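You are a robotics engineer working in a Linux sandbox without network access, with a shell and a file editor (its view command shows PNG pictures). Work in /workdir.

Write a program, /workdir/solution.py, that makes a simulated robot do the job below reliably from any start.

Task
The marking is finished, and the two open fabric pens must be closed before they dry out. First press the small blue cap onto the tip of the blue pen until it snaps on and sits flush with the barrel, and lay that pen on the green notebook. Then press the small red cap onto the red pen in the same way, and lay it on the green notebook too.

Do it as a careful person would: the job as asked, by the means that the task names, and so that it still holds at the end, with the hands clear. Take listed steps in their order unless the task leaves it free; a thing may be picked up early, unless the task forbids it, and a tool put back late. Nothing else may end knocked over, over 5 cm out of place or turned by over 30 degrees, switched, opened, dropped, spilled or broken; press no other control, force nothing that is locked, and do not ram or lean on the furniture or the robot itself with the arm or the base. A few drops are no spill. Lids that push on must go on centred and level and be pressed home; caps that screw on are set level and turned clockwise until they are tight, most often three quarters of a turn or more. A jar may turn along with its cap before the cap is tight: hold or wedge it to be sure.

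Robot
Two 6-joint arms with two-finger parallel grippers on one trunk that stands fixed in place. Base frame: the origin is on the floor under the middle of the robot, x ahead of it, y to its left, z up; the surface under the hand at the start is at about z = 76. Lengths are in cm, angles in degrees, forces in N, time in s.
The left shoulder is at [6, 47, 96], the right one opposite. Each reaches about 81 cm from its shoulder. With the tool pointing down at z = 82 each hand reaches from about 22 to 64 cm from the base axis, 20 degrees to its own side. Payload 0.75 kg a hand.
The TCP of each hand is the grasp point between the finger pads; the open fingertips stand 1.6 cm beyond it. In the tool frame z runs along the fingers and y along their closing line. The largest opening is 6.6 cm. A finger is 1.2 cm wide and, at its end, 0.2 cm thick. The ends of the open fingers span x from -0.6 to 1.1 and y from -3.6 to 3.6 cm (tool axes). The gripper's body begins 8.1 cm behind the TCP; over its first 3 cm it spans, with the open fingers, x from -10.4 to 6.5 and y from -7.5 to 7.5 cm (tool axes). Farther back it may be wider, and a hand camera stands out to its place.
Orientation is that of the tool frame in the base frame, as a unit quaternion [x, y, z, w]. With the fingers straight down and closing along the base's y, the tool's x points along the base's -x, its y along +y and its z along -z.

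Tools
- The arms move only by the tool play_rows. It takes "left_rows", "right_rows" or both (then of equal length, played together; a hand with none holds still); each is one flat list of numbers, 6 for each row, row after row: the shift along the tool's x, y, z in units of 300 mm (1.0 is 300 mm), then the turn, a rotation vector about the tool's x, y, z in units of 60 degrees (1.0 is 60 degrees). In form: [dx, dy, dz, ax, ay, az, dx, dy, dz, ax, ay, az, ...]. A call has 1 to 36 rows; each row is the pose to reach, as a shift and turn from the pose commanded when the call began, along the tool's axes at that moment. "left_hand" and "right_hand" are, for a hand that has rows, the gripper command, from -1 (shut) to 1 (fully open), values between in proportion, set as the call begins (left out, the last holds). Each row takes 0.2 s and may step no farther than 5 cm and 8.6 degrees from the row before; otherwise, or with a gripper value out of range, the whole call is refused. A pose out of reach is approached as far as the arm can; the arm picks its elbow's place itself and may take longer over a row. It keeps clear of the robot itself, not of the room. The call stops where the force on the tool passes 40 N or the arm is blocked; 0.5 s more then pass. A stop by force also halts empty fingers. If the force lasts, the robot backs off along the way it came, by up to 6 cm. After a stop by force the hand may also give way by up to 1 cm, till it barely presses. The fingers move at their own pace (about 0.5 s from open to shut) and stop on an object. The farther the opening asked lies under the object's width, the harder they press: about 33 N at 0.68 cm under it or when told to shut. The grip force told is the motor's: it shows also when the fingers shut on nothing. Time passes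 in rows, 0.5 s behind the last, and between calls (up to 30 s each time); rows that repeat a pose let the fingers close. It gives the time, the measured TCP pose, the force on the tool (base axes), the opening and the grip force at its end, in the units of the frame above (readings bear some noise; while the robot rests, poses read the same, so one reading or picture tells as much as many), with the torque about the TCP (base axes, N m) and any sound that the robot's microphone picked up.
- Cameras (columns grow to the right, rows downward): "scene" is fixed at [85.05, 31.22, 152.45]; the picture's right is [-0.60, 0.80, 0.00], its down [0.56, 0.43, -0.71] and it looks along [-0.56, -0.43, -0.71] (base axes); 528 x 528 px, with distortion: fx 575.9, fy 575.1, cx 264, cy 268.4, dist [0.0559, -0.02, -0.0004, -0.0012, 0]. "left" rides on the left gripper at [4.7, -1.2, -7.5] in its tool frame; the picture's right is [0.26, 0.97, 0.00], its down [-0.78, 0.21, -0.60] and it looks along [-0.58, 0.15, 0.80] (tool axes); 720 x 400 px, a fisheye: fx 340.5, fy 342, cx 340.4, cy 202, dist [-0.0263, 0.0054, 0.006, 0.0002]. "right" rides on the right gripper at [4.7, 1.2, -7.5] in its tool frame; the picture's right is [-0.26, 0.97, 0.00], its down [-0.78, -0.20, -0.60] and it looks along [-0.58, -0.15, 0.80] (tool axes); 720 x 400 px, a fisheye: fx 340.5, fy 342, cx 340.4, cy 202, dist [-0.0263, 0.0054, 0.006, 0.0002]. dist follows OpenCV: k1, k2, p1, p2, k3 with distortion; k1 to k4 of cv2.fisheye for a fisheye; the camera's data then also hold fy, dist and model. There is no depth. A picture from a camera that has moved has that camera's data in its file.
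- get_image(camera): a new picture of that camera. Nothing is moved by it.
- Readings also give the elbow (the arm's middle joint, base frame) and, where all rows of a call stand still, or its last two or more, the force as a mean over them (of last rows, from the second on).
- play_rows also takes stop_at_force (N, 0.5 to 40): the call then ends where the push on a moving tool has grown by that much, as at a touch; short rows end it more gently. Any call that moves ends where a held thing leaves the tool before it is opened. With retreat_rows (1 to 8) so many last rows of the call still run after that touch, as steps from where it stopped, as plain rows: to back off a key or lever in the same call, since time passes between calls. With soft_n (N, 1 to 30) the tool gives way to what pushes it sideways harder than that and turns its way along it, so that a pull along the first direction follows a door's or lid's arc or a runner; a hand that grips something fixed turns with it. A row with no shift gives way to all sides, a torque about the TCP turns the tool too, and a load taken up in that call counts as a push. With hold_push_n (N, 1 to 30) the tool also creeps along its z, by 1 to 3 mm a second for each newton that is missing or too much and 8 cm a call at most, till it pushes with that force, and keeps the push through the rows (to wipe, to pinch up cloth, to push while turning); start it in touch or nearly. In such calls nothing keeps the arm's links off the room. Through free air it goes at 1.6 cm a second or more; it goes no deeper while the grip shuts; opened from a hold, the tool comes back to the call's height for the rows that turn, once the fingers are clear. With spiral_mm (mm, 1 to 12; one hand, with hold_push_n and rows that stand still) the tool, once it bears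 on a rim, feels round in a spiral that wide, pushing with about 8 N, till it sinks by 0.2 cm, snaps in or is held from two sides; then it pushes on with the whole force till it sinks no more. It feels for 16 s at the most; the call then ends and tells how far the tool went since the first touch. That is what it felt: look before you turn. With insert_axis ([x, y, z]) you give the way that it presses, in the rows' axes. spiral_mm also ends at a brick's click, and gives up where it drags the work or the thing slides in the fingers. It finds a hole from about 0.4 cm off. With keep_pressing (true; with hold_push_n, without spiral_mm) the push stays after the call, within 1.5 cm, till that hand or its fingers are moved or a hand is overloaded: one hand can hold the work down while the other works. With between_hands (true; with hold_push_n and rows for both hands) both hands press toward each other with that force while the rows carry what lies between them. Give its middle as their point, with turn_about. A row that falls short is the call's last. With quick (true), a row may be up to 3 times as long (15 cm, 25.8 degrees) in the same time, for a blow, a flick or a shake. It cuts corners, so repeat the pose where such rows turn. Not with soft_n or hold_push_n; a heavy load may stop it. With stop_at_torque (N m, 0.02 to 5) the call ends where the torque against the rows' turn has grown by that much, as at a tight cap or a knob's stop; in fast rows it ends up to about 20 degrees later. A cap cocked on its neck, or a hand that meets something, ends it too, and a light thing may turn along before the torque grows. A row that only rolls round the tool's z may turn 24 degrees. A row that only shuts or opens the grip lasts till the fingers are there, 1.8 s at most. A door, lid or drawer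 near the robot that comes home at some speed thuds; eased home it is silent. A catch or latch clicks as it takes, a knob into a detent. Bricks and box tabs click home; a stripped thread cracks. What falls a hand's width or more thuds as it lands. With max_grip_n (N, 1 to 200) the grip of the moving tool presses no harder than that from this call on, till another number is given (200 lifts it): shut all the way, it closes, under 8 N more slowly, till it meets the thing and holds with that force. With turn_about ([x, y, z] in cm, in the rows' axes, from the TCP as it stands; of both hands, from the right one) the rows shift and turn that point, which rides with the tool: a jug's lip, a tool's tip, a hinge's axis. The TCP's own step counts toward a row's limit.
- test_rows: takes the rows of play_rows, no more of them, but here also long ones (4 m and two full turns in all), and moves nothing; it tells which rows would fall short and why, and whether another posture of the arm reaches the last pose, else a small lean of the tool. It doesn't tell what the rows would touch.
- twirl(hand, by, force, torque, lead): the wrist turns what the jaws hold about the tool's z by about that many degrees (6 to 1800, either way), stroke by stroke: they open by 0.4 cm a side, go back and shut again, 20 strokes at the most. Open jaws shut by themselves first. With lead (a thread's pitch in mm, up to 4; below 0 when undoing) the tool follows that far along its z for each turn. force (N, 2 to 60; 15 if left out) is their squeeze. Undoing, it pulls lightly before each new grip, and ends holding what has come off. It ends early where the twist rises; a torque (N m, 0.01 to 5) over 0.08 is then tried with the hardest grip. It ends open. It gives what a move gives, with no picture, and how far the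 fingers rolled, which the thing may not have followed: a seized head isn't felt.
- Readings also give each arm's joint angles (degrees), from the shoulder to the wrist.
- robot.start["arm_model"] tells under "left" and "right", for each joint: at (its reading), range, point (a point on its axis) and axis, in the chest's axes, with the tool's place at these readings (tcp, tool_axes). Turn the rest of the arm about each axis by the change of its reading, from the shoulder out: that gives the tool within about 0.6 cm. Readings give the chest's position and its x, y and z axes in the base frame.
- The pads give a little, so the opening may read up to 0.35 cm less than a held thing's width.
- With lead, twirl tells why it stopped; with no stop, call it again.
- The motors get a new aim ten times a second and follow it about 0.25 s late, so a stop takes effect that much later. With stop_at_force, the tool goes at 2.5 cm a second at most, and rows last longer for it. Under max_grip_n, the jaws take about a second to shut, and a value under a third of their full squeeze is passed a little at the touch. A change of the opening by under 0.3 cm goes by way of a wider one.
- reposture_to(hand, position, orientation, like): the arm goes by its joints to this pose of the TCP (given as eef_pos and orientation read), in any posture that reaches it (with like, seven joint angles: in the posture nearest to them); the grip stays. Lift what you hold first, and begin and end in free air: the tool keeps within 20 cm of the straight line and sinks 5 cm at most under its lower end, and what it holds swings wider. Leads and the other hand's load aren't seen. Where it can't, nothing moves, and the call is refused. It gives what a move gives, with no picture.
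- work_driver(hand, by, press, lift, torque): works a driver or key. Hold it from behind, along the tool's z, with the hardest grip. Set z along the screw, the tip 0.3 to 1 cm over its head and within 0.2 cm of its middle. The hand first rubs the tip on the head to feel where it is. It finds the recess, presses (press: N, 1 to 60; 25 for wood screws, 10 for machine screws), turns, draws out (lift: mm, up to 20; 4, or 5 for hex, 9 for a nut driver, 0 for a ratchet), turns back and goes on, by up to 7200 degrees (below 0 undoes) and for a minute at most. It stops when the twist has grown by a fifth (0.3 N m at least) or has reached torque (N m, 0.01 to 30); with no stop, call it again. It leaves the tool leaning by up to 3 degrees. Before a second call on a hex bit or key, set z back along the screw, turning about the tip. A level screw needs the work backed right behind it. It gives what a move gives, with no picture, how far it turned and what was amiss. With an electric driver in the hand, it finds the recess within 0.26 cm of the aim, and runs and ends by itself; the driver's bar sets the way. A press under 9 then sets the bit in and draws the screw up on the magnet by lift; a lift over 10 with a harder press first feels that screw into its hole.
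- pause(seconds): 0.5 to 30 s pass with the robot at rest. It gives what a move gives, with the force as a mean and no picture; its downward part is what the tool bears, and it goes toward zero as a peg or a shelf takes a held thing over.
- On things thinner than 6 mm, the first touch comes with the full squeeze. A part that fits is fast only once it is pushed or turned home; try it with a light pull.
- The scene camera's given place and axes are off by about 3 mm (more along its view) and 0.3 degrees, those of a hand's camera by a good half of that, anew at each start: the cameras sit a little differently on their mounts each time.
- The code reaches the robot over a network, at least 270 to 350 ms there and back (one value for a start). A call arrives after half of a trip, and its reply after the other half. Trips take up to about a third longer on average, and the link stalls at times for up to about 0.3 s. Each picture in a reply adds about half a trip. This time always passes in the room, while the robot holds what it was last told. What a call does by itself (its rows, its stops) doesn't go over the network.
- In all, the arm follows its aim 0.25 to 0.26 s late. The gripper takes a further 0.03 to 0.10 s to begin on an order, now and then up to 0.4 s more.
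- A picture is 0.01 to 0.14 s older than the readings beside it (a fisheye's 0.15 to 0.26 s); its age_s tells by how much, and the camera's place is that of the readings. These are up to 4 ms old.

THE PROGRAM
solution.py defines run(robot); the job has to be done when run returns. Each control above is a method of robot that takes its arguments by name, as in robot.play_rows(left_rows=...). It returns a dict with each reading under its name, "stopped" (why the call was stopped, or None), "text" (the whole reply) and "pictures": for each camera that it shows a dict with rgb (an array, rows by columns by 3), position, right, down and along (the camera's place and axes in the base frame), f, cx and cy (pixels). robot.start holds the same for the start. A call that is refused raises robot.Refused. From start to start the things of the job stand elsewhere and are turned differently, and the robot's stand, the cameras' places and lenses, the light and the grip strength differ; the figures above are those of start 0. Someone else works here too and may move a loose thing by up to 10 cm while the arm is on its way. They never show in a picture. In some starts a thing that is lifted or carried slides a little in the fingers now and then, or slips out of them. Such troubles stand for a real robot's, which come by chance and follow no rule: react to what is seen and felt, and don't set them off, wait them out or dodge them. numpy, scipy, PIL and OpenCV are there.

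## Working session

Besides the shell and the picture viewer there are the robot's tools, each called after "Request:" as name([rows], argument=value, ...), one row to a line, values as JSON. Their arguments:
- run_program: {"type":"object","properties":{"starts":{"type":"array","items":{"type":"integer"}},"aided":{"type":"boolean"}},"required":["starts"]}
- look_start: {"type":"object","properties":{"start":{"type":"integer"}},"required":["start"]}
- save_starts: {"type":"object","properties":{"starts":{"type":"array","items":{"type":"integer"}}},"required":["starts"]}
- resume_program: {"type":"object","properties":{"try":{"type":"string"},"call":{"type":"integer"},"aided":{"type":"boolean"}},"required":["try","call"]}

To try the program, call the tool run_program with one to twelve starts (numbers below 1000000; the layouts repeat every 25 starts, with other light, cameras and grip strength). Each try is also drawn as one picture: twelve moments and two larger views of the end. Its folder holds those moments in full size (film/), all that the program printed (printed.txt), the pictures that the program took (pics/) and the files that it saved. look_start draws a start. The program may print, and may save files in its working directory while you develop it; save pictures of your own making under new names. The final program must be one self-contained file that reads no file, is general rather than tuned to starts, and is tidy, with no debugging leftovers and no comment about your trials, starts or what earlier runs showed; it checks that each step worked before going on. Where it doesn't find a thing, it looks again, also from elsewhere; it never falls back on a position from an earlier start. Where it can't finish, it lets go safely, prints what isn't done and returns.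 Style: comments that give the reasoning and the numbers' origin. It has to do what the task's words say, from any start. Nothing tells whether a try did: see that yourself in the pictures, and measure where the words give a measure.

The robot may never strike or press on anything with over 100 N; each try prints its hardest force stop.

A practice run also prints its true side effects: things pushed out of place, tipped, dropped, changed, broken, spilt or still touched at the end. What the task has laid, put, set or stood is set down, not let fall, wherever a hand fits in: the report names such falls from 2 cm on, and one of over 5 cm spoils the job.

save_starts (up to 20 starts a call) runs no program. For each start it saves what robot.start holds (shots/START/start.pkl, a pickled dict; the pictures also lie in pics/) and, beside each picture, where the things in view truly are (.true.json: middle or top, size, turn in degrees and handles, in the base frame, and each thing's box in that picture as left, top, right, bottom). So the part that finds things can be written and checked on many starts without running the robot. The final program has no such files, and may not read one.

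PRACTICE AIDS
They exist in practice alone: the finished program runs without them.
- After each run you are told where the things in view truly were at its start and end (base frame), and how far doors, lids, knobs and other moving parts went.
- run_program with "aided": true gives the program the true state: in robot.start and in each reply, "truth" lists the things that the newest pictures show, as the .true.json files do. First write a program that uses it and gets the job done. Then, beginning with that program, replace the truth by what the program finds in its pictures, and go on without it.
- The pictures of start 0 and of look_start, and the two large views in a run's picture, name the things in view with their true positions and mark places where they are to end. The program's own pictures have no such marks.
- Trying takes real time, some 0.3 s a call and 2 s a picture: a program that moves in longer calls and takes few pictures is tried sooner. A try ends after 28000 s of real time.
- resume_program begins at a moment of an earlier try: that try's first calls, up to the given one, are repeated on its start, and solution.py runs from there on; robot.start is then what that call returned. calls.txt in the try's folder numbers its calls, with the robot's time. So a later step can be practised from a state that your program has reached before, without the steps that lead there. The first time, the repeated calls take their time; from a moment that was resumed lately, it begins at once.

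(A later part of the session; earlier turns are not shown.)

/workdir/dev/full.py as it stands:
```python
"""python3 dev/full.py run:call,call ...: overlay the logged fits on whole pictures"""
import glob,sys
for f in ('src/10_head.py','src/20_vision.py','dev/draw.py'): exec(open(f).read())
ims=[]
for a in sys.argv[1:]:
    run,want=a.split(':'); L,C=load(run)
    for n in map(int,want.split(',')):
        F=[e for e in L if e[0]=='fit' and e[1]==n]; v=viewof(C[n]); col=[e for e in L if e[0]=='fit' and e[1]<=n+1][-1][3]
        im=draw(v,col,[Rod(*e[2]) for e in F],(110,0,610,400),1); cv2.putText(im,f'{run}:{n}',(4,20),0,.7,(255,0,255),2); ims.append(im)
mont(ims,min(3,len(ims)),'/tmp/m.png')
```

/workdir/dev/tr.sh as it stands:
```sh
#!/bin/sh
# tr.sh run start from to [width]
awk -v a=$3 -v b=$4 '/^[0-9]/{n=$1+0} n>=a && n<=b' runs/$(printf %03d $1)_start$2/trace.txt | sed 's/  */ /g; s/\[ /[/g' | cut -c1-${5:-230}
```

```bash
cd /workdir; dev/tr.sh 18 22 129 152 230; dev/tr.sh 18 22 213 240 230 | grep -v TRUE; python3 dev/full.py 018_22:136,137,147,148,227,228
```

```text
129 210s grip right cap[31.13 -17.2 77.87][-0.03 -0. 1. ] -> None held cap[0.21 0. 1.46][0.01 0. -1. ] w1.16
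 TRUE [('red fab', [26.9, 8.7, 83.6], 99.0, 88), ('pen cap', [33.8, -17.8, 101.8], -93.0, 2)]
132 214s held_match view132 cap[0.21 0. 1.46][0.01 0. -1. ] -> [cap[0.24 0.06 1.53][0.02 0. -1. ] a0.97 f0.96 c5.8, False] gain 0.2
 TRUE [('red fab', [32.2, -18.5, 88.7], -68.0, 4), ('pen cap', [33.8, -17.8, 102.1], -93.0, 2)]
135 222s held_match view135 pen[2.31 0. 1.31][-1. 0. 0.03] -> [pen[2.25 0.12 1.39][-1. 0. 0.01] a1.00 f0.98 c58.3, False] gain 0.3
136 225s settle right P[35.51 -16.67 101.99]z[-0.01 0.01 -1. ]x[-0.69 -0.72 0. ] -> None at [35.24 -16.73 102. ] lead [0.09 0.01 -0.72]
 TRUE [('red fab', [32.2, -18.6, 88.7], -68.0, 4), ('pen cap', [35.0, -16.7, 100.3], -90.0, 1)]
138 225s paired_match 1.40 -> [2.31 1.56 -0.21 -0.06 -0.08 -0. ] a0.93 f0.28 a0.00 f0.00 OFF [-1.39 -0.42 -0.12] gap 3.15 ang [2.42 2.25 0.21]
Trying again: the pen does not show below the cap.
 TRUE [('red fab', [32.2, -18.6, 88.8], -68.0, 4), ('pen cap', [29.7, -29.8, 96.3], -100.0, 1)]
141 231s held_match view141 pen[2.31 0. 1.31][-1. 0. 0.03] -> [pen[2.25 0.12 1.38][-1. 0. 0.02] a0.99 f0.98 c71.4, False] gain 0.3
 TRUE [('red fab', [28.4, 10.4, 89.9], 32.0, 91), ('pen cap', [33.8, -18.1, 103.1], -86.0, 1)]
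144 239s held_match view144 cap[0.21 0. 1.46][0.01 0. -1. ] -> [cap[0.22 0.06 1.51][0.02 0. -1. ] a0.97 f0.95 c5.5, False] gain 0.1
 TRUE [('red fab', [32.2, -18.5, 88.6], -69.0, 4), ('pen cap', [33.9, -18.1, 103.2], -85.0, 0)]
146 244s held_match view146 pen[2.31 0. 1.31][-1. 0. 0.03] -> [pen[2.31 0.12 1.4 ][-1. 0. 0.02] a1.00 f0.98 c49.3, False] gain 0.4
147 247s settle right P[35.44 -16.71 101.98]z[-0.01 0.01 -1. ]x[-0.69 -0.72 -0.01] -> None at [35.34 -16.74 102.14] lead [0.19 0.04 -0.88]
 TRUE [('red fab', [32.2, -18.6, 88.6], -69.0, 5), ('pen cap', [35.2, -16.7, 100.4], -86.0, 1)]
149 247s paired_match 1.40 -> [2.24 2.01 -0.6 -0.03 -0.09 -0. ] a0.95 f0.22 a0.00 f0.00 OFF [-1.2 -0.71 -0.11] gap 3.79 ang [0.28 2.58 0.18]
Trying again: the pen does not show below the cap.
215 356s held_match view215 pen[2.22 0. 1.28][-1. 0. 0.03] -> [pen[2.14 0.1 1.44][-1. 0.01 -0.01] a0.99 f0.95 c53.0, False] gain 2.4
216 359s settle right P[35.51 -16.65 101.83]z[-0.02 0.01 -1. ]x[-0.69 -0.72 0.01] -> None at [35.34 -16.92 101.97] lead [0.06 0.18 -0.82]
218 359s paired_match 1.40 -> [2.36 1.47 -0.11 -0.05 -0.09 -0. ] a0.93 f0.27 a0.00 f0.00 OFF [-1.33 -0.64 -0.12] gap 3.05 ang [1.84 1.22 0.14]
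Trying again: the pen does not show below the cap.
221 365s held_match view221 pen[2.22 0. 1.28][-1. 0. 0.03] -> [pen[2.14 0.09 1.43][-1. 0.01 -0.01] a0.97 f0.95 c77.6, False] gain 2.4
224 372s held_match view224 cap[0.21 0. 1.31][0.02 0. -1. ] -> [cap[0.21 0.07 1.35][0.03 0. -1. ] a0.97 f0.95 c5.4, False] gain 0.1
226 378s held_match view226 pen[2.22 0. 1.28][-1. 0. 0.03] -> [pen[2.23 0.05 1.68][-0.99 0. -0.11] a0.99 f0.95 c58.1, True] gain 4.9
227 381s settle right P[34.87 -15.34 101.63]z[0.04 -0.13 -0.99]x[-0.7 -0.71 0.06] -> None at [34.73 -15.12 101.66] lead [0.2 -0.03 -0.85]
229 381s paired_match 1.40 -> [-2.52 -1.4 -0.22 -0.1 -0.03 -0. ] a0.94 f0.16 a0.95 f0.89 OFF [3.69 2.89 0.33] gap 2.89 ang [6.2 1.1 0.57]
230 386s settle right P[31.74 -16.99 101.42]z[0.16 -0.1 -0.98]x[-0.7 -0.72 -0.04] -> None at [31.8 -17.12 101.06] lead [0.14 0.1 -0.48]
232 386s paired_match 1.40 -> [-2.51 -1.16 -0.6 -0.11 0.03 -0.01] a0.99 f0.65 a0.93 f0.99 OFF [1.02 0.88 0.05] gap 2.80 ang [-0.89 -1.99 0.07]
234 393s settle right P[31.08 -18.1 99.43]z[0.16 -0.13 -0.98]x[-0.7 -0.72 -0.02] -> None at [31.18 -18.11 99.49] lead [0.1 0.04 -0.71]
236 393s paired_match 0.40 -> [-2.56 -1.1 -0.5 -0.1 0.03 -0.01] a1.00 f0.67 a1.00 f0.97 OFF [0.07 -0.04 0.02] gap 1.00 ang [-0.28 0.52 -0.11]
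 !! 247 ['heard: snap']Traceback (most recent call last):
  File "/workdir/dev/full.py", line 8, in <module>
    F=[e for e in L if e[0]=='fit' and e[1]==n]; v=viewof(C[n]); col=[e for e in L if e[0]=='fit' and e[1]<=n+1][-1][3]
                                                   ~~~~~~^^^^^^
  File "<string>", line 31, in viewof
IndexError: list index out of range
```

```bash
cd /workdir && ls && ls dev src runs | head -100 && wc -l src/*.py
```

```text
dev
pics
runs
shots
solution.py
src
start0
dev:
base.py
build.sh
calls.py
cam.py
capgrips.py
draw.py
e1.py
e2.py
e3.py
e4.py
e5.py
e6.py
e7.py
exp.sh
fine.py
fits.py
fric.py
full.py
green.py
kin.py
lay.py
mkset.py
mock.py
mont.py
press.py
solution_run013.py
st0.py
sub.py
t_capped.py
t_depth.py
t_held.py
t_pair.py
t_reach.py
t_scene.py
tr.sh
trace.py
vision_outline.py

runs:
003_start0
004_start0
005_start0
006_start0
007_start25
008_start0
009_start0
009_start1
010_start2
010_start3
010_start4
010_start5
010_start6
010_start7
011_start10
011_start2
011_start3
011_start5
011_start8
011_start9
012_start10
012_start11
012_start12
012_start13
012_start14
012_start8
013_start10
013_start11
013_start12
013_start13
013_start14
013_start15
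013_start16
013_start17
013_start5
013_start8
014_start14
015_start14
016_start10
016_start14
016_start16
016_start18
016_start19
016_start20
016_start21
016_start22
016_start23
016_start24
017_start22
018_start20
018_start22
018_start24
018_start25
018_start26
018_start27
018_start28
018_start29
018_start30
018_start5

  127 src/10_head.py
  305 src/20_vision.py
  246 src/30_arm.py
  606 src/40_job.py
 1284 total
```

```bash
cd /workdir && cat src/10_head.py src/20_vision.py
```

```text
"""Cap the blue and then the red fabric pen and lay each on the green notebook.

One hand takes the pen and holds it tip up; the other sets the cap on from above
and presses until the snap is heard, then takes the barrel and lays the pen down.

The hands truly lie millimetres and degrees from where they are read, but that
offset hardly changes over a short way. So every fine move aims at what the
hand's own camera has just measured, and the readings only steer the last bit.
Lengths are in cm and angles in degrees.
"""
from collections import namedtuple
from contextlib import suppress
from itertools import product

import cv2
import numpy as np
from numpy.linalg import norm
from scipy import ndimage
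from scipy.linalg import block_diag
from scipy.spatial.transform import Rotation

TABLE = 76.0              # height of the work surface, from the robot's description
BOOK_TOP = TABLE + 1.35   # the notebook is 21 x 15.5 x 1.35
BOOK_SIZE = np.array([21.0, 15.5])
X, Y, UP = np.eye(3)
# Where a barrel sits in the fingers: in line with the middle of their tapered tips
# (x = -0.1 to 0.8 in the pictures) and a little over its radius behind them (z = 1.6).
PADS = np.array([0.35, 0.0, 0.9])

# Pens and caps are bodies of revolution, given as convex parts, each a list of
# (place along the axis, radius) as measured in close-ups. The axis runs from
# tail to tip, and in a cap from its mouth to its closed end.
NIB, SHOULDER, CAP_HALF, CAP_RADIUS = 6.75, 4.1, 1.7, 0.65
CAPPED_MIDDLE = (SHOULDER + 2 * CAP_HALF - NIB) / 2
BARREL = [(-NIB, 0.4), (-6.55, 0.55), (SHOULDER, 0.55)]
SHAPES = {
    "pen": [BARREL, [(3.0, 0.4), (5.5, 0.4), (6.25, 0.12)], [(5.5, 0.1), (NIB, 0.08)]],
    "cap": [[(-CAP_HALF, CAP_RADIUS), (CAP_HALF, CAP_RADIUS)]],
    "capped": [BARREL, [(SHOULDER, CAP_RADIUS), (SHOULDER + 2 * CAP_HALF, CAP_RADIUS)]],
}
MOUTH = [(-CAP_HALF, CAP_RADIUS)]


class Setback(Exception):
    """A step did not work; the job goes on from what the hands now hold."""


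class Stop(Setback):
    """The robot itself has ended a move, as at a knock."""


class Shortfall(Setback):
    """An arm could not take a pose on its way."""


# ---------------------------------------------------------------- geometry

def unit(v):
    return np.asarray(v, float) / norm(v)


def flat(v):
    """The horizontal part of a vector."""
    return np.array([v[0], v[1], 0.0])


def across(v, axis):
    """The part of v at right angles to a unit axis."""
    return v - axis * (v @ axis)


def turn(vector):
    return Rotation.from_rotvec(vector, degrees=True).as_matrix()


def turn_vector(matrix):
    return Rotation.from_matrix(matrix).as_rotvec(degrees=True)


def axes(first, second):
    """Right-handed axes (as columns): the first as given, the second as near as can be."""
    first = unit(first)
    second = unit(across(np.asarray(second, float), first))
    return np.column_stack([first, second, np.cross(first, second)])


class Pose(namedtuple("Pose", "p R")):
    """A tool's place and axes."""

    def shifted(self, by):
        return Pose(self.p + by, self.R)

    def turned(self, by, about):
        return Pose(about + by @ (self.p - about), by @ self.R)

    def backed(self, by):
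        return self.shifted(-by * self.R[:, 2])


class Rod(namedtuple("Rod", "kind middle axis")):
    """A pen, a cap or a capped pen, in the base frame or in a tool's frame."""

    def at(self, place):
        return self.middle + place * self.axis

    def in_tool(self, pose):
        return Rod(self.kind, pose.R.T @ (self.middle - pose.p), pose.R.T @ self.axis)

    def in_base(self, pose):
        return Rod(self.kind, pose.p + pose.R @ self.middle, pose.R @ self.axis)

    def changed(self, change):
        return Rod(self.kind, self.middle + change[:3], unit(self.axis + change[3:]))

    def reversed(self):
        return Rod(self.kind, self.at(2 * CAPPED_MIDDLE * (self.kind == "capped")), -self.axis)

    def spine(self):
        """Points along the axis from end to end."""
        parts = SHAPES[self.kind]
        return np.linspace(self.at(parts[0][0][0]), self.at(parts[-1][-1][0]), 15)

    @property
    def stands(self):
        return abs(self.axis[2]) > 0.7


# ------------------------------------------------------------------ seeing

# A pixel has a colour if that channel exceeds both others by a share of itself
# plus a floor for the grain, or by the ceiling (pale, glossy spots). Red needs
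# the largest share because the room is warm in tone; glare bleaches the notebook.
COLOURS = {"red": (0, 0.28, 4, 55), "green": (1, 0.04, 9, 20), "blue": (2, 0.2, 4, 40)}

# How well a rod explains a picture: the share of the colour near it that lies inside
# its silhouette, the share of the silhouette that has that colour, and the fit's cost.
Match = namedtuple("Match", "rod agrees filled cost")


def peak(image, size):
    return ndimage.maximum_filter(image, size)


def closed(mask, size):
    brush = cv2.getStructuringElement(cv2.MORPH_ELLIPSE, (size, size))
    return cv2.morphologyEx(mask.astype(np.uint8), cv2.MORPH_CLOSE, brush) > 0


def pure_red(rgb, excess):
    """Where red has as much blue in it as green, judged against the picture's greys.

    As a share of the red's excess, crimson cloth has 0.15 or more blue over, wood 0.45 under.
    """
    _, green, blue = np.moveaxis(rgb + 1, 2, 0)
    top = rgb.max(axis=2)
    grey = (np.ptp(rgb, axis=2) < 0.35 * top) & (top > 25) & (top < 230)
    cast = np.quantile(np.append((blue / green)[grey], 1), 0.8)   # most greys here are warm
    tint = blue / cast - green
    return ndimage.binary_opening((tint > -0.45 * excess) & (tint < 0.12 * excess))


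class View:
    """A picture with its camera."""

    def __init__(self, picture):
        self.rgb = np.asarray(picture["rgb"])
        self.eye = np.array(picture["position"], float)
        self.R = axes(picture["right"], picture["down"])
        self.f = picture["f"]
        self.K = np.array([[self.f, 0, picture["cx"]],
                           [0, picture.get("fy", self.f), picture["cy"]], [0, 0, 1.0]])
        self.dist = np.array(picture.get("dist", np.zeros(5)), float)
        self.lens = cv2.fisheye if picture.get("model") == "fisheye" else cv2
        self.masks = {}

    def project(self, points):
        local = (np.reshape(points, (-1, 3)) - self.eye) @ self.R
        none = np.zeros(3)
        return self.lens.projectPoints(local[:, None], none, none, self.K, self.dist)[0][:, 0]

    def rays(self, pixels):
        pixels = np.array(pixels, float).reshape(-1, 1, 2)
        plane = self.lens.undistortPoints(pixels, self.K, self.dist)[:, 0]
        rays = np.column_stack([plane, np.ones(len(plane))]) @ self.R.T
        return rays / norm(rays, axis=1, keepdims=True)

    def at_height(self, pixels, z):
        rays = self.rays(pixels)
        return self.eye + rays * ((z - self.eye[2]) / np.minimum(rays[:, 2:], -0.05))

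    def mask(self, colour):
        if colour not in self.masks:
            channel, share, floor, ceiling = COLOURS[colour]
            rgb = cv2.GaussianBlur(self.rgb.astype(np.float32), (0, 0), 0.9)
            excess = rgb[..., channel] - np.delete(rgb, channel, axis=2).max(axis=2)
            mask = excess > np.minimum(share * rgb[..., channel] + floor, ceiling)
            if colour == "red":
                mask &= pure_red(rgb, excess)
            if colour == "green":   # the notebook is bright, its glow on the fingers dim
                mask &= rgb[..., channel] > 90
            # A blurred edge truly lies where the colour has fallen to about half.
            mask &= excess > 0.5 * peak(excess, 5)
            # What a pen throws on the fingers beside it has a fifth of its colour.
            mask &= excess > 0.22 * peak(excess, 61)
            mask = closed(mask, 5)
            if self.lens is cv2.fisheye and colour != "green":
                # Close by, a rod's width tells its depth, so all of it has to count: the blue
                # that pales toward the edges, and glints and lettering up to 21 pixels wide.
                bright = rgb.max(axis=2) > 70
                if colour == "blue":
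                    pale, near = bright & (excess > np.maximum(6, peak(excess, 3) / 2)), peak(mask, 15)
                    bluish_wall = peak(ndimage.binary_opening(pale & ~near), 17)
                    mask |= pale & near & ~bluish_wall
                mask |= bright & ndimage.binary_fill_holes(closed(mask, 21))
            self.masks[colour] = mask.astype(np.uint8)
        return self.masks[colour]

    def shows(self, colour, point):
        """Whether the picture has a colour at a point in space."""
        return ndimage.map_coordinates(self.mask(colour), self.project(point).T[::-1], order=0)[0] > 0

    def outlines(self, colour):
        """The border pixels of each patch of a colour."""
        found = cv2.findContours(self.mask(colour), cv2.RETR_EXTERNAL, cv2.CHAIN_APPROX_NONE)[0]
        return [outline[:, 0] for outline in found if cv2.contourArea(outline) >= 12]


SUPPORT_ANGLES = np.radians(np.linspace(-90, 90, 13))


def clearance(eye, rays, rod, parts=None):
    """By how many cm each ray misses the rod, or some parts of it (a hit: below 0).

    Seen along a ray, each ring of the rod is an ellipse and a convex part is their
    hull; the distance to a hull is the largest one over its supporting lines.
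    """
    offset = eye - rod.middle
    cos = rays @ rod.axis
    sin = np.sqrt(np.maximum(1 - cos ** 2, 1e-6))
    beside = np.abs(rays @ np.cross(rod.axis, offset)) / sin
    along = (offset @ rod.axis - cos * (rays @ offset)) / sin
    c, s = np.cos(SUPPORT_ANGLES)[:, None], np.sin(SUPPORT_ANGLES)[:, None]
    ray_reach = c * beside + s * along
    ring_shift, ring_reach = s * sin, np.sqrt(c ** 2 + (s * cos) ** 2)

    def to_part(part):
        reach = np.max([place * ring_shift + radius * ring_reach for place, radius in part], axis=0)
        return (ray_reach - reach).max(axis=0)

    return np.min([to_part(part) for part in parts or SHAPES[rod.kind]], axis=0)


class Evidence:
    """What the pixels within some reach of one or two guessed rods say about them."""

    # The cost of a square cm of colour left outside the silhouette, where being off the
    # guess by one sigma costs 1: clear edges then win, faint ones leave the guess alone.
    TRUST = 30

    def __init__(self, view, colour, guesses, reach):
        spines = np.vstack([rod.spine() for rod in guesses])
        pixel_size = np.zeros(view.rgb.shape[:2], np.float32)   # in cm, where a rod may be
        for centre, size in zip(view.project(spines), norm(spines - view.eye, axis=1) / view.f):
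            centre = np.clip(centre, -2000, 2000).astype(int).tolist()
            cv2.circle(pixel_size, centre, int((reach + 0.8) / size), float(size), -1)
        pixel_size[0, 0] = size   # never none
        # An even scatter (the R2 pattern) of 6000 pixels stands for them all.
        row, column = np.nonzero(pixel_size)
        share = min(1.0, 6000 / len(row))
        chosen = (0.7549 * row + 0.5698 * column) % 1 < share
        pixels = row[chosen], column[chosen]
        self.eye, self.rays = view.eye, view.rays(np.column_stack(pixels[::-1]))
        self.pixel = pixel_size[pixels]
        self.coloured = view.mask(colour)[pixels] > 0
        self.cover = (view.mask("green")[pixels] > 0) | (view.rgb[pixels][:, 1] > 225)
        bright = np.clip((view.rgb[pixels].max(axis=1) - 50.0) / 60, 0, 1)
        # Two layers: the silhouette, and a cap's mouth, which shows as a black disc. Other
        # colours say less than the rod's own (fingers, glints), and dark ones least (shadow).
        self.wanted = np.array([self.coloured, ~self.coloured & (bright == 0)], float)
        weights = [np.where(self.coloured, 1.0, 0.15 + 0.35 * bright), np.where(self.coloured, 0.4, 0.25)]
        self.weights = self.pixel * np.sqrt(np.array(weights) * self.TRUST / share)
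        self.known = {}

    def misses(self, rod):
        """Each ray's clearance from a rod and from its mouth; a fit asks for many twice."""
        key = rod.kind, *rod.middle, *rod.axis
            self.known[key] = misses = np.full(self.wanted.shape, np.inf)
            misses[0] = clearance(self.eye, self.rays, rod)
            if rod.kind == "cap" and (self.eye - rod.at(-CAP_HALF)) @ rod.axis < 0:
                misses[1] = clearance(self.eye, self.rays, rod, [MOUTH])

    def misfits(self, rods, blur):
        """Each pixel's weighted error, for silhouettes with an edge blurred by some cm."""
        # Masks come out half a pixel too wide, and the heavier weight inside would push
        # the edge out by about a third of the blur.
        misses = np.min([self.misses(rod) for rod in rods], axis=0) - self.pixel / 2
        inside = 0.5 - 0.5 * np.tanh(misses / np.maximum(blur, self.pixel) - 0.3)
        return (self.weights * (inside - self.wanted)).ravel()

    def judge(self, rod, cost=0.0, hidden_by=None):
        miss = self.misses(rod)[0]
        if hidden_by:
            miss = np.where(self.misses(hidden_by)[0] < 0.05, np.inf, miss)
        near, on, inside = (np.sum(self.coloured & (miss < by)) for by in (1, 0.05 + self.pixel, 0))
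        return Match(rod, on / (1 + near), inside / (1 + np.sum(miss < 0)), cost)

    def on_cover(self, rod):
        """Whether all round the rod is the notebook's green, or its white lettering and glare."""
        ring = np.abs(self.misses(rod)[0] - 0.6) < 0.3
        return np.sum(self.cover & ring) > 0.75 * np.sum(ring)


def leeway(rod, shift, tilt, normal=UP, shift_normal=None, tilt_normal=None):
    """How far a guess may be off (one sigma), with other figures along a normal if given.

    The six rows are the changes of the rod's middle and axis for five parameters.
    """
    along = np.outer(normal, normal)
    spread = np.zeros((6, 5))
    spread[:3, :3] = shift * (np.eye(3) - along) + (shift_normal or shift) * along
    sideways = axes(rod.axis, np.eye(3)[np.argmin(np.abs(rod.axis))])[:, 1:]
    tilts = tilt * (np.eye(3) - along) + (tilt_normal or tilt) * along
    spread[3:, 3:] = np.radians(tilts) @ sideways
    return spread


def fit(misfits, count, probes):
    """The parameters (each expected at 0, sigma 1) with the least misfit, and its cost.

    The first five are also started from the best two of so many random probes.
    """
    def cost(x, blur):
        return np.sum(misfits(x, blur) ** 2) + x @ x

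    def refine(x, blurs):
        for blur in blurs:
            misfit = misfits(x, blur)
            slope = np.array([misfits(x + d, blur) - misfit for d in 0.005 * np.eye(count)]) / 0.005
            # Against a sharp mask, Gauss-Newton steps come out half as long again.
            x = x - np.linalg.solve(1.6 * slope @ slope.T + np.eye(count), slope @ misfit + x)
        return x

    scatter = np.random.default_rng(0).normal(size=(probes, count)) * (np.arange(count) < 5)
    tries = [np.zeros(count)] + sorted(scatter, key=lambda x: cost(x, 0.3))[:2]
    best = min((refine(x, (0.3, 0.2, 0.15, 0.12, 0.1)) for x in tries), key=lambda x: cost(x, 0.1))
    best = refine(best, (0.1, 0.07, 0.07, 0.05, 0.05, 0.04, 0.04))
    return best, cost(best, 0.04)


def locate(evidence, guess, spread, probes=0):
    """Find a rod within the leeway of a guess."""
    best, cost = fit(lambda x, blur: evidence.misfits([guess.changed(spread @ x)], blur), 5, probes)
    return evidence.judge(guess.changed(spread @ best), cost)


def triangulated(rods, eyes):
    """One rod from two sightings: each gives the plane through its eye and the axis."""
    normals = [np.cross(rod.axis, rod.middle - eye) for rod, eye in zip(rods, eyes)]
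    axis = unit(np.cross(*normals))
    axis *= np.sign(axis @ rods[0].axis)
    ray = rods[0].at(NIB) - eyes[0]
    nib = eyes[0] + ray * ((eyes[1] - eyes[0]) @ normals[1]) / (ray @ normals[1])
    return Rod(rods[0].kind, nib - NIB * axis, axis)


def resting_match(view, colour, kind, outline, ground=TABLE):
    """The resting rod of a kind that best explains a patch; or None."""
    points = view.at_height(outline, ground + 0.55)
    way = np.linalg.svd(points - points.mean(axis=0), full_matrices=False)[2][0]
    spans = (points - points.mean(axis=0)) @ np.column_stack([way, np.cross(way, UP)])
    length, width = np.ptp(spans, axis=0)
    middle = points.mean(axis=0) + way * (spans[:, 0].max() - length / 2)
    # Seen from aside, a standing cap covers up to 9 of the table behind it.
    if not (0.6 < width < 3.5 and (1 < length < 9 if kind == "cap" else 10 < length < 19)):
        return None
    guesses = [Rod(kind, middle, way), Rod(kind, middle, -way)]
    evidence = Evidence(view, colour, guesses[:1], 1.5)
    if ground == TABLE and evidence.on_cover(guesses[0]):
        return resting_match(view, colour, kind, outline, BOOK_TOP)
    if kind == "cap":
        guesses.append(Rod(kind, view.at_height(outline.mean(axis=0), ground + CAP_HALF)[0], UP))
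    # Height and level are known but for the camera's own error.
    matches = [locate(evidence, guess, leeway(guess, 1.0, 3 if guess.stands else 15, UP, 0.4, 3))
               for guess in guesses]
    # From afar, a standing cap looks like one that lies pointing away; it is the likelier.
    return min(matches, key=lambda match: match.cost - 3 * match.rod.stands)


def resting_rods(view, colour, kind, near, reach):
    """The rods of a colour and kind that rest within reach of a point, the nearest first."""
    matches = [resting_match(view, colour, kind, outline) for outline in view.outlines(colour)]
    rods = [m.rod for m in matches if m and m.agrees > 0.85 and m.filled > 0.6]
    rods.sort(key=lambda rod: norm(rod.middle - near))
    return [rod for rod in rods if norm(rod.middle - near) < reach]


class Book(namedtuple("Book", "middle R size area")):
    """The rectangle round the area that has been seen of the notebook, its long side first."""

    @classmethod
    def around(cls, points):
        area = cv2.contourArea(cv2.convexHull(points[:, :2].astype(np.float32)))

        def boxed(yaw):
            R = turn(yaw * UP)
            low, high = (points @ R).min(axis=0), (points @ R).max(axis=0)
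            return cls(R @ (low + high) / 2, R, (high - low)[:2], area)

        def waste(book):
            # Three corners fit two equal boxes; the one along the diagonal is too long.
            return np.prod(book.size + 3 * np.maximum(book.size - BOOK_SIZE, 0))

        return min(map(boxed, range(0, 180, 2)), key=waste)

    @property
    def whole(self):
        """Whether all four corners have been seen; its sides make it look 0.8 larger."""
        return np.abs(self.size - BOOK_SIZE - 0.8).max() < 2 and self.area > 0.8 * np.prod(self.size)

    def margins(self, points):
        """How far inside the edge each point lies."""
        return (BOOK_SIZE / 2 - np.abs((points - self.middle) @ self.R)[:, :2]).min(axis=1)


def green_points(view):
    """The border of all green on the table; the notebook's sides show below its top."""
    patches = [view.at_height(outline, BOOK_TOP - 0.5) for outline in view.outlines("green")]
    patches = [p for p in patches if np.ptp(p, axis=0).max() > 3 and np.abs(p).max() < 110]
    return np.vstack(patches + [np.empty((0, 3))])
```

```bash
cd /workdir && cat src/30_arm.py
```

```text
# ------------------------------------------------------------------ moving

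OPEN, AJAR = 6.6, 3.0   # openings: to see between the fingers, and to go round a rod
STRAIGHT = np.column_stack([-UP, Y, X])   # the tool's axes on a level forearm, wrist at zero


class Arm:
    """One arm: where it is, where it was sent, and what it holds."""

    def __init__(self, robot, readings, side):
        self.robot, self.readings, self.side = robot, readings, side
        model = robot.start["arm_model"][side]
        joints = np.array([model["point"][i] for i in (1, 3, 5)] + [model["tcp"]], float)
        self.shoulder = joints[0] + robot.start["chest position"]
        self.upper, self.fore, self.hand = norm(np.diff(joints, axis=0), axis=1)
        self.mirror = np.array([1, np.sign(self.shoulder[1]), 1])   # y toward its own side
        self.aim = self.pose      # the pose last commanded
        self.lead = -0.7 * UP     # how far a command must lie beyond its goal
        self.held = None          # the rod in the fingers, in the tool's frame
        self.other = None

    @property
    def pose(self):
        turned = Rotation.from_quat(self.readings[self.side + "_orientation"])
        return Pose(np.array(self.readings[self.side + "_eef_pos"], float), turned.as_matrix())

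    @property
    def opening(self):
        return self.readings[self.side + "_grip_width"]

    def outward(self, point):
        return unit(flat(point - self.shoulder))

    def sideways(self, point):
        return np.cross(UP, self.outward(point))

    def hanging(self, point):
        """The pose at a point with the fingers down and the wrist's roll at zero."""
        return Pose(point, axes(-self.outward(point), self.sideways(point)))

    def forearm(self, pose):
        """The forearm's axes, with the elbow up, and the distance from shoulder to wrist."""
        way = pose.backed(self.hand).p - self.shoulder
        stretch = norm(way)
        cos = (stretch ** 2 + self.fore ** 2 - self.upper ** 2) / (2 * stretch * self.fore)
        slope = np.arccos(min(cos, 1.0)) - np.arcsin(way[2] / stretch)
        return Rotation.from_euler("ZY", [np.arctan2(way[1], way[0]), slope]).as_matrix(), stretch

    def wrist(self, pose):
        """The wrist's twist, bend and roll, in the posture with the least twist."""
        relative = self.forearm(pose)[0].T @ pose.R @ STRAIGHT.T
        angles = Rotation.from_matrix(relative).as_euler("XYX", degrees=True)
        if abs(angles[0]) > 90:
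            angles = angles * [1, -1, 1] - np.sign(angles) * [180, 0, 180]
        return angles

    def strain(self, pose):
        """A price for a pose, on a par with degrees of lean; infinite if out of reach."""
        stretch = self.forearm(pose)[1]
        twist, bend, roll = self.wrist(pose)
        # The joints' ranges less a margin. A straight wrist cannot turn sideways, and near
        # the full stretch of 60.6 the joints' friction reads as a force that stops the call.
        if not (20 < stretch < 57.8 and abs(twist) < 75 and abs(roll) < 168
                and -98 < bend < 120 and abs(bend) > 10):
            return np.inf
        return 4 * max(0, stretch - 54) ** 2 + max(0, 25 - abs(bend)) + max(0, abs(roll) - 155)

    def path(self, goal):
        """Rows along a straight line, with the wrist's joints turning evenly.

        Turning the tool itself evenly could flip the wrist where it passes straight.
        """
        start = self.aim
        first, last = self.wrist(start), self.wrist(goal)
        count = 1 + int(max(norm(goal.p - start.p) / 3.5, np.abs(last - first).max() / 7))
        while True:
            poses = [start]
            for share in np.arange(1, count) / count:
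                angles = first + share * (last - first)
                bent = Rotation.from_euler("XYX", angles, degrees=True).as_matrix() @ STRAIGHT
                pose = Pose(start.p + share * (goal.p - start.p), poses[-1].R)
                for _ in range(20):   # the forearm's slope depends in turn on the tool's axes
                    change = turn_vector(self.forearm(pose)[0] @ bent @ pose.R.T)
                    pose = Pose(pose.p, turn(0.7 * change) @ pose.R)
                poses.append(pose)
            poses.append(goal)
            largest = max(norm(turn_vector(a.R.T @ b.R)) for a, b in zip(poses, poses[1:]))
            if largest < 8:   # a row may turn by 8.6
                return poses[1:]
            if count > 100:
                raise Setback(f"the {self.side} arm has no smooth way there")
            count = 1 + int(count * largest / 7.5)

    def play(self, poses, opening=None):
        """Go through these poses; return what was heard on the way."""
        heard = ""
        for first in range(0, len(poses), 20):   # so a call turns by less than half a turn
            batch, (p, R) = poses[first:first + 20], self.aim
            rows = [(R.T @ (to.p - p) / 30, turn_vector(R.T @ to.R) / 60) for to in batch]
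            order = {self.side + "_rows": np.ravel(rows).tolist()}
            if opening is not None:
                order[self.side + "_hand"] = 2 * opening / OPEN - 1
            reply = self.robot.play_rows(**order)
            self.readings.update(reply)
            heard += str(reply.get("heard", ""))
            # After a stop or a shortfall, rows count from where the arm got to.
            short = "out of reach" in reply["text"]
            self.aim = self.pose if reply["stopped"] or short else batch[-1]
            if reply["stopped"]:
                self.other.aim = self.other.pose
            self.check_grip()
            if reply["stopped"]:
                raise Stop(f"the {self.side} arm was stopped on its way")
            if short and norm(batch[-1].backed(10).p - self.pose.backed(10).p) > 2:
                raise Shortfall(f"the {self.side} arm cannot get there")
        return heard

    def check_grip(self):
        # A barrel or cap reads about 1, empty fingers read 0.
        if self.held and self.opening < 0.4:
            self.held = None
            raise Setback(f"the {self.side} hand has lost what it held")

    def shift(self, by, opening=None, row_length=2.0):
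        count = 1 + int(norm(by) / row_length)
        return self.play([self.aim.shifted(by * (i + 1) / count) for i in range(count)], opening)

    def travel(self, goal, opening=None):
        """Go to a pose in free air, first rising over the standing caps if need be."""
        if self.pose.p[2] < TABLE + 7:
            self.shift((TABLE + 9 - self.aim.p[2]) * UP)
        for _ in range(2):
            with suppress(Shortfall):   # it may balk once where the wrist passes straight
                return self.play(self.path(goal) + [goal], opening)
        return self.play(self.path(goal) + [goal], opening)

    def settle(self, goal, back=UP, tolerance=0.2, opening=None):
        """Bring the readings to a pose, coming from the given direction.

        Friction leaves the tool off its command, but by much the same whenever it comes
        the same way. So each try makes the same detour and leads by the last miss.
        """
        detour = 3 * back + 0.6 * self.sideways(goal.p) - 0.6 * self.outward(goal.p)
        for _ in range(4):
            aim = goal.shifted(self.lead)
            way_in = [aim.shifted(detour)] + [aim.shifted(by * back) for by in (3, 2, 1, 0.4, 0)]
            self.play(self.path(way_in[0]) + way_in, opening)
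            miss = goal.p - self.pose.p
            self.lead = np.clip(self.lead + miss, -2, 2)
            if norm(miss - 0.5 * back * (miss @ back)) < tolerance:
                break

    def lower(self):
        """Sink until the hand or its load rests on something; tell whether it does.

        The force readings are mostly friction, so the touch shows as a height that no
        longer follows. At 7 N for each cm of command, two steps press with about 4 N.
        """
        self.shift(-0.8 * UP)   # takes up the joints' slack
        heights = [self.pose.p[2]]
        while heights[-1] > TABLE:
            try:
                self.shift(-0.3 * UP, row_length=0.12)
            except Stop:   # the touch of the hard fingertips can set off the force stop
                return True
            heights.append(self.pose.p[2])
            if len(heights) > 2 and heights[-3] - heights[-1] < 0.22:
                self.shift(0.7 * UP)   # eases the push; friction keeps the hand where it is
                return True
        return False

    def lift_off(self):
        """Rise just clear of what the hand rests on; the joints' slack takes up 2 to 3 cm."""
        height = self.pose.p[2]
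        for step in [1.0] + [0.3] * 10:
            if self.pose.p[2] < height + 0.1:
                self.shift(step * UP)

    def grip(self, rod):
        """Shut the fingers on a rod that was seen between them."""
        self.play([self.aim] * 4, 0.0)
        if not 0.6 < self.opening < 1.6:
            self.release()
            raise Setback(f"the {self.side} hand missed the {rod.kind}")
        _, middle, axis = rod.in_tool(self.pose)
        self.held = Rod(rod.kind, across(middle, Y), unit(across(axis, Y)))   # the pads centre it

    def release(self, opening=AJAR):
        self.held = None
        self.play([self.aim] * 3, opening)


def pose_for(held, rod, closing):
    """The tool's pose that brings a held rod onto another, the fingers closing that way."""
    R = axes(rod.axis, closing) @ axes(held.axis, Y).T
    return Pose(rod.middle - R @ held.middle, R)


def easiest(arm, offers):
    """The best of some (price, pose) offers, or None if the arm reaches none."""
    best, least = None, np.inf
    for price, pose in sorted(offers, key=lambda offer: offer[0]):
        if price >= least:
            break
        price += arm.strain(pose)
        if price < least:
            best, least = pose, price
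    return best


def attitudes(arm, rod):
    """Ways to hold the tool over a resting rod, each with its price.

    Leaning gains reach. Along a lying rod it does no harm while the gripper's body
    (8.1 back; 6.5 and 10.4 out) clears the table; across it, one finger ends higher.
    The tip is to point away from the camera, so that a level hand holds it upward.
    """
    if rod.stands:
        R = arm.hanging(rod.middle).R
        return [(lean, R @ turn(-lean * Y)) for lean in range(0, 45, 5)]
    R = axes(-flat(rod.axis), np.cross(UP, rod.axis))
    return [(abs(lean) + 3 * abs(roll) + 2 * abs(skew), R @ turn(skew * UP) @ turn(roll * X) @ turn(-lean * Y))
            for lean, roll, skew in product(range(-30, 50, 5), range(-21, 22, 7), (-14, 0, 14))]


def grip_pose(arm, rod, place=0.0):
    """The pose to grip a resting rod, a pen as near as can be to a place along it; or None."""
    places = [place, -5, -3.5, -1.7, 1.7, 3]
    if rod.kind == "cap":   # so that its mouth, and the pen beyond it, will be in view
        places = [0.6 if rod.stands else -0.3]
    return easiest(arm, [(price + 20 * abs(at - place), Pose(rod.at(at) - R @ PADS, R))
                         for (price, R), at in product(attitudes(arm, rod), places)])


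def viewing_pose(arm, rod):
    """A pose 9 above the table that shows all of a resting rod, or None."""
    # The picture ends at x = 4.4 in the tool's frame; leave room for a rough guess.
    edge = -1.0 if rod.kind == "cap" else 1.5

    def above(R):
        pose = Pose(rod.spine()[0] - edge * R[:, 0], R)
        return pose.backed((pose.p[2] - TABLE - 9) / R[2, 2])

    return easiest(arm, [(price, above(R)) for price, R in attitudes(arm, rod)])
```

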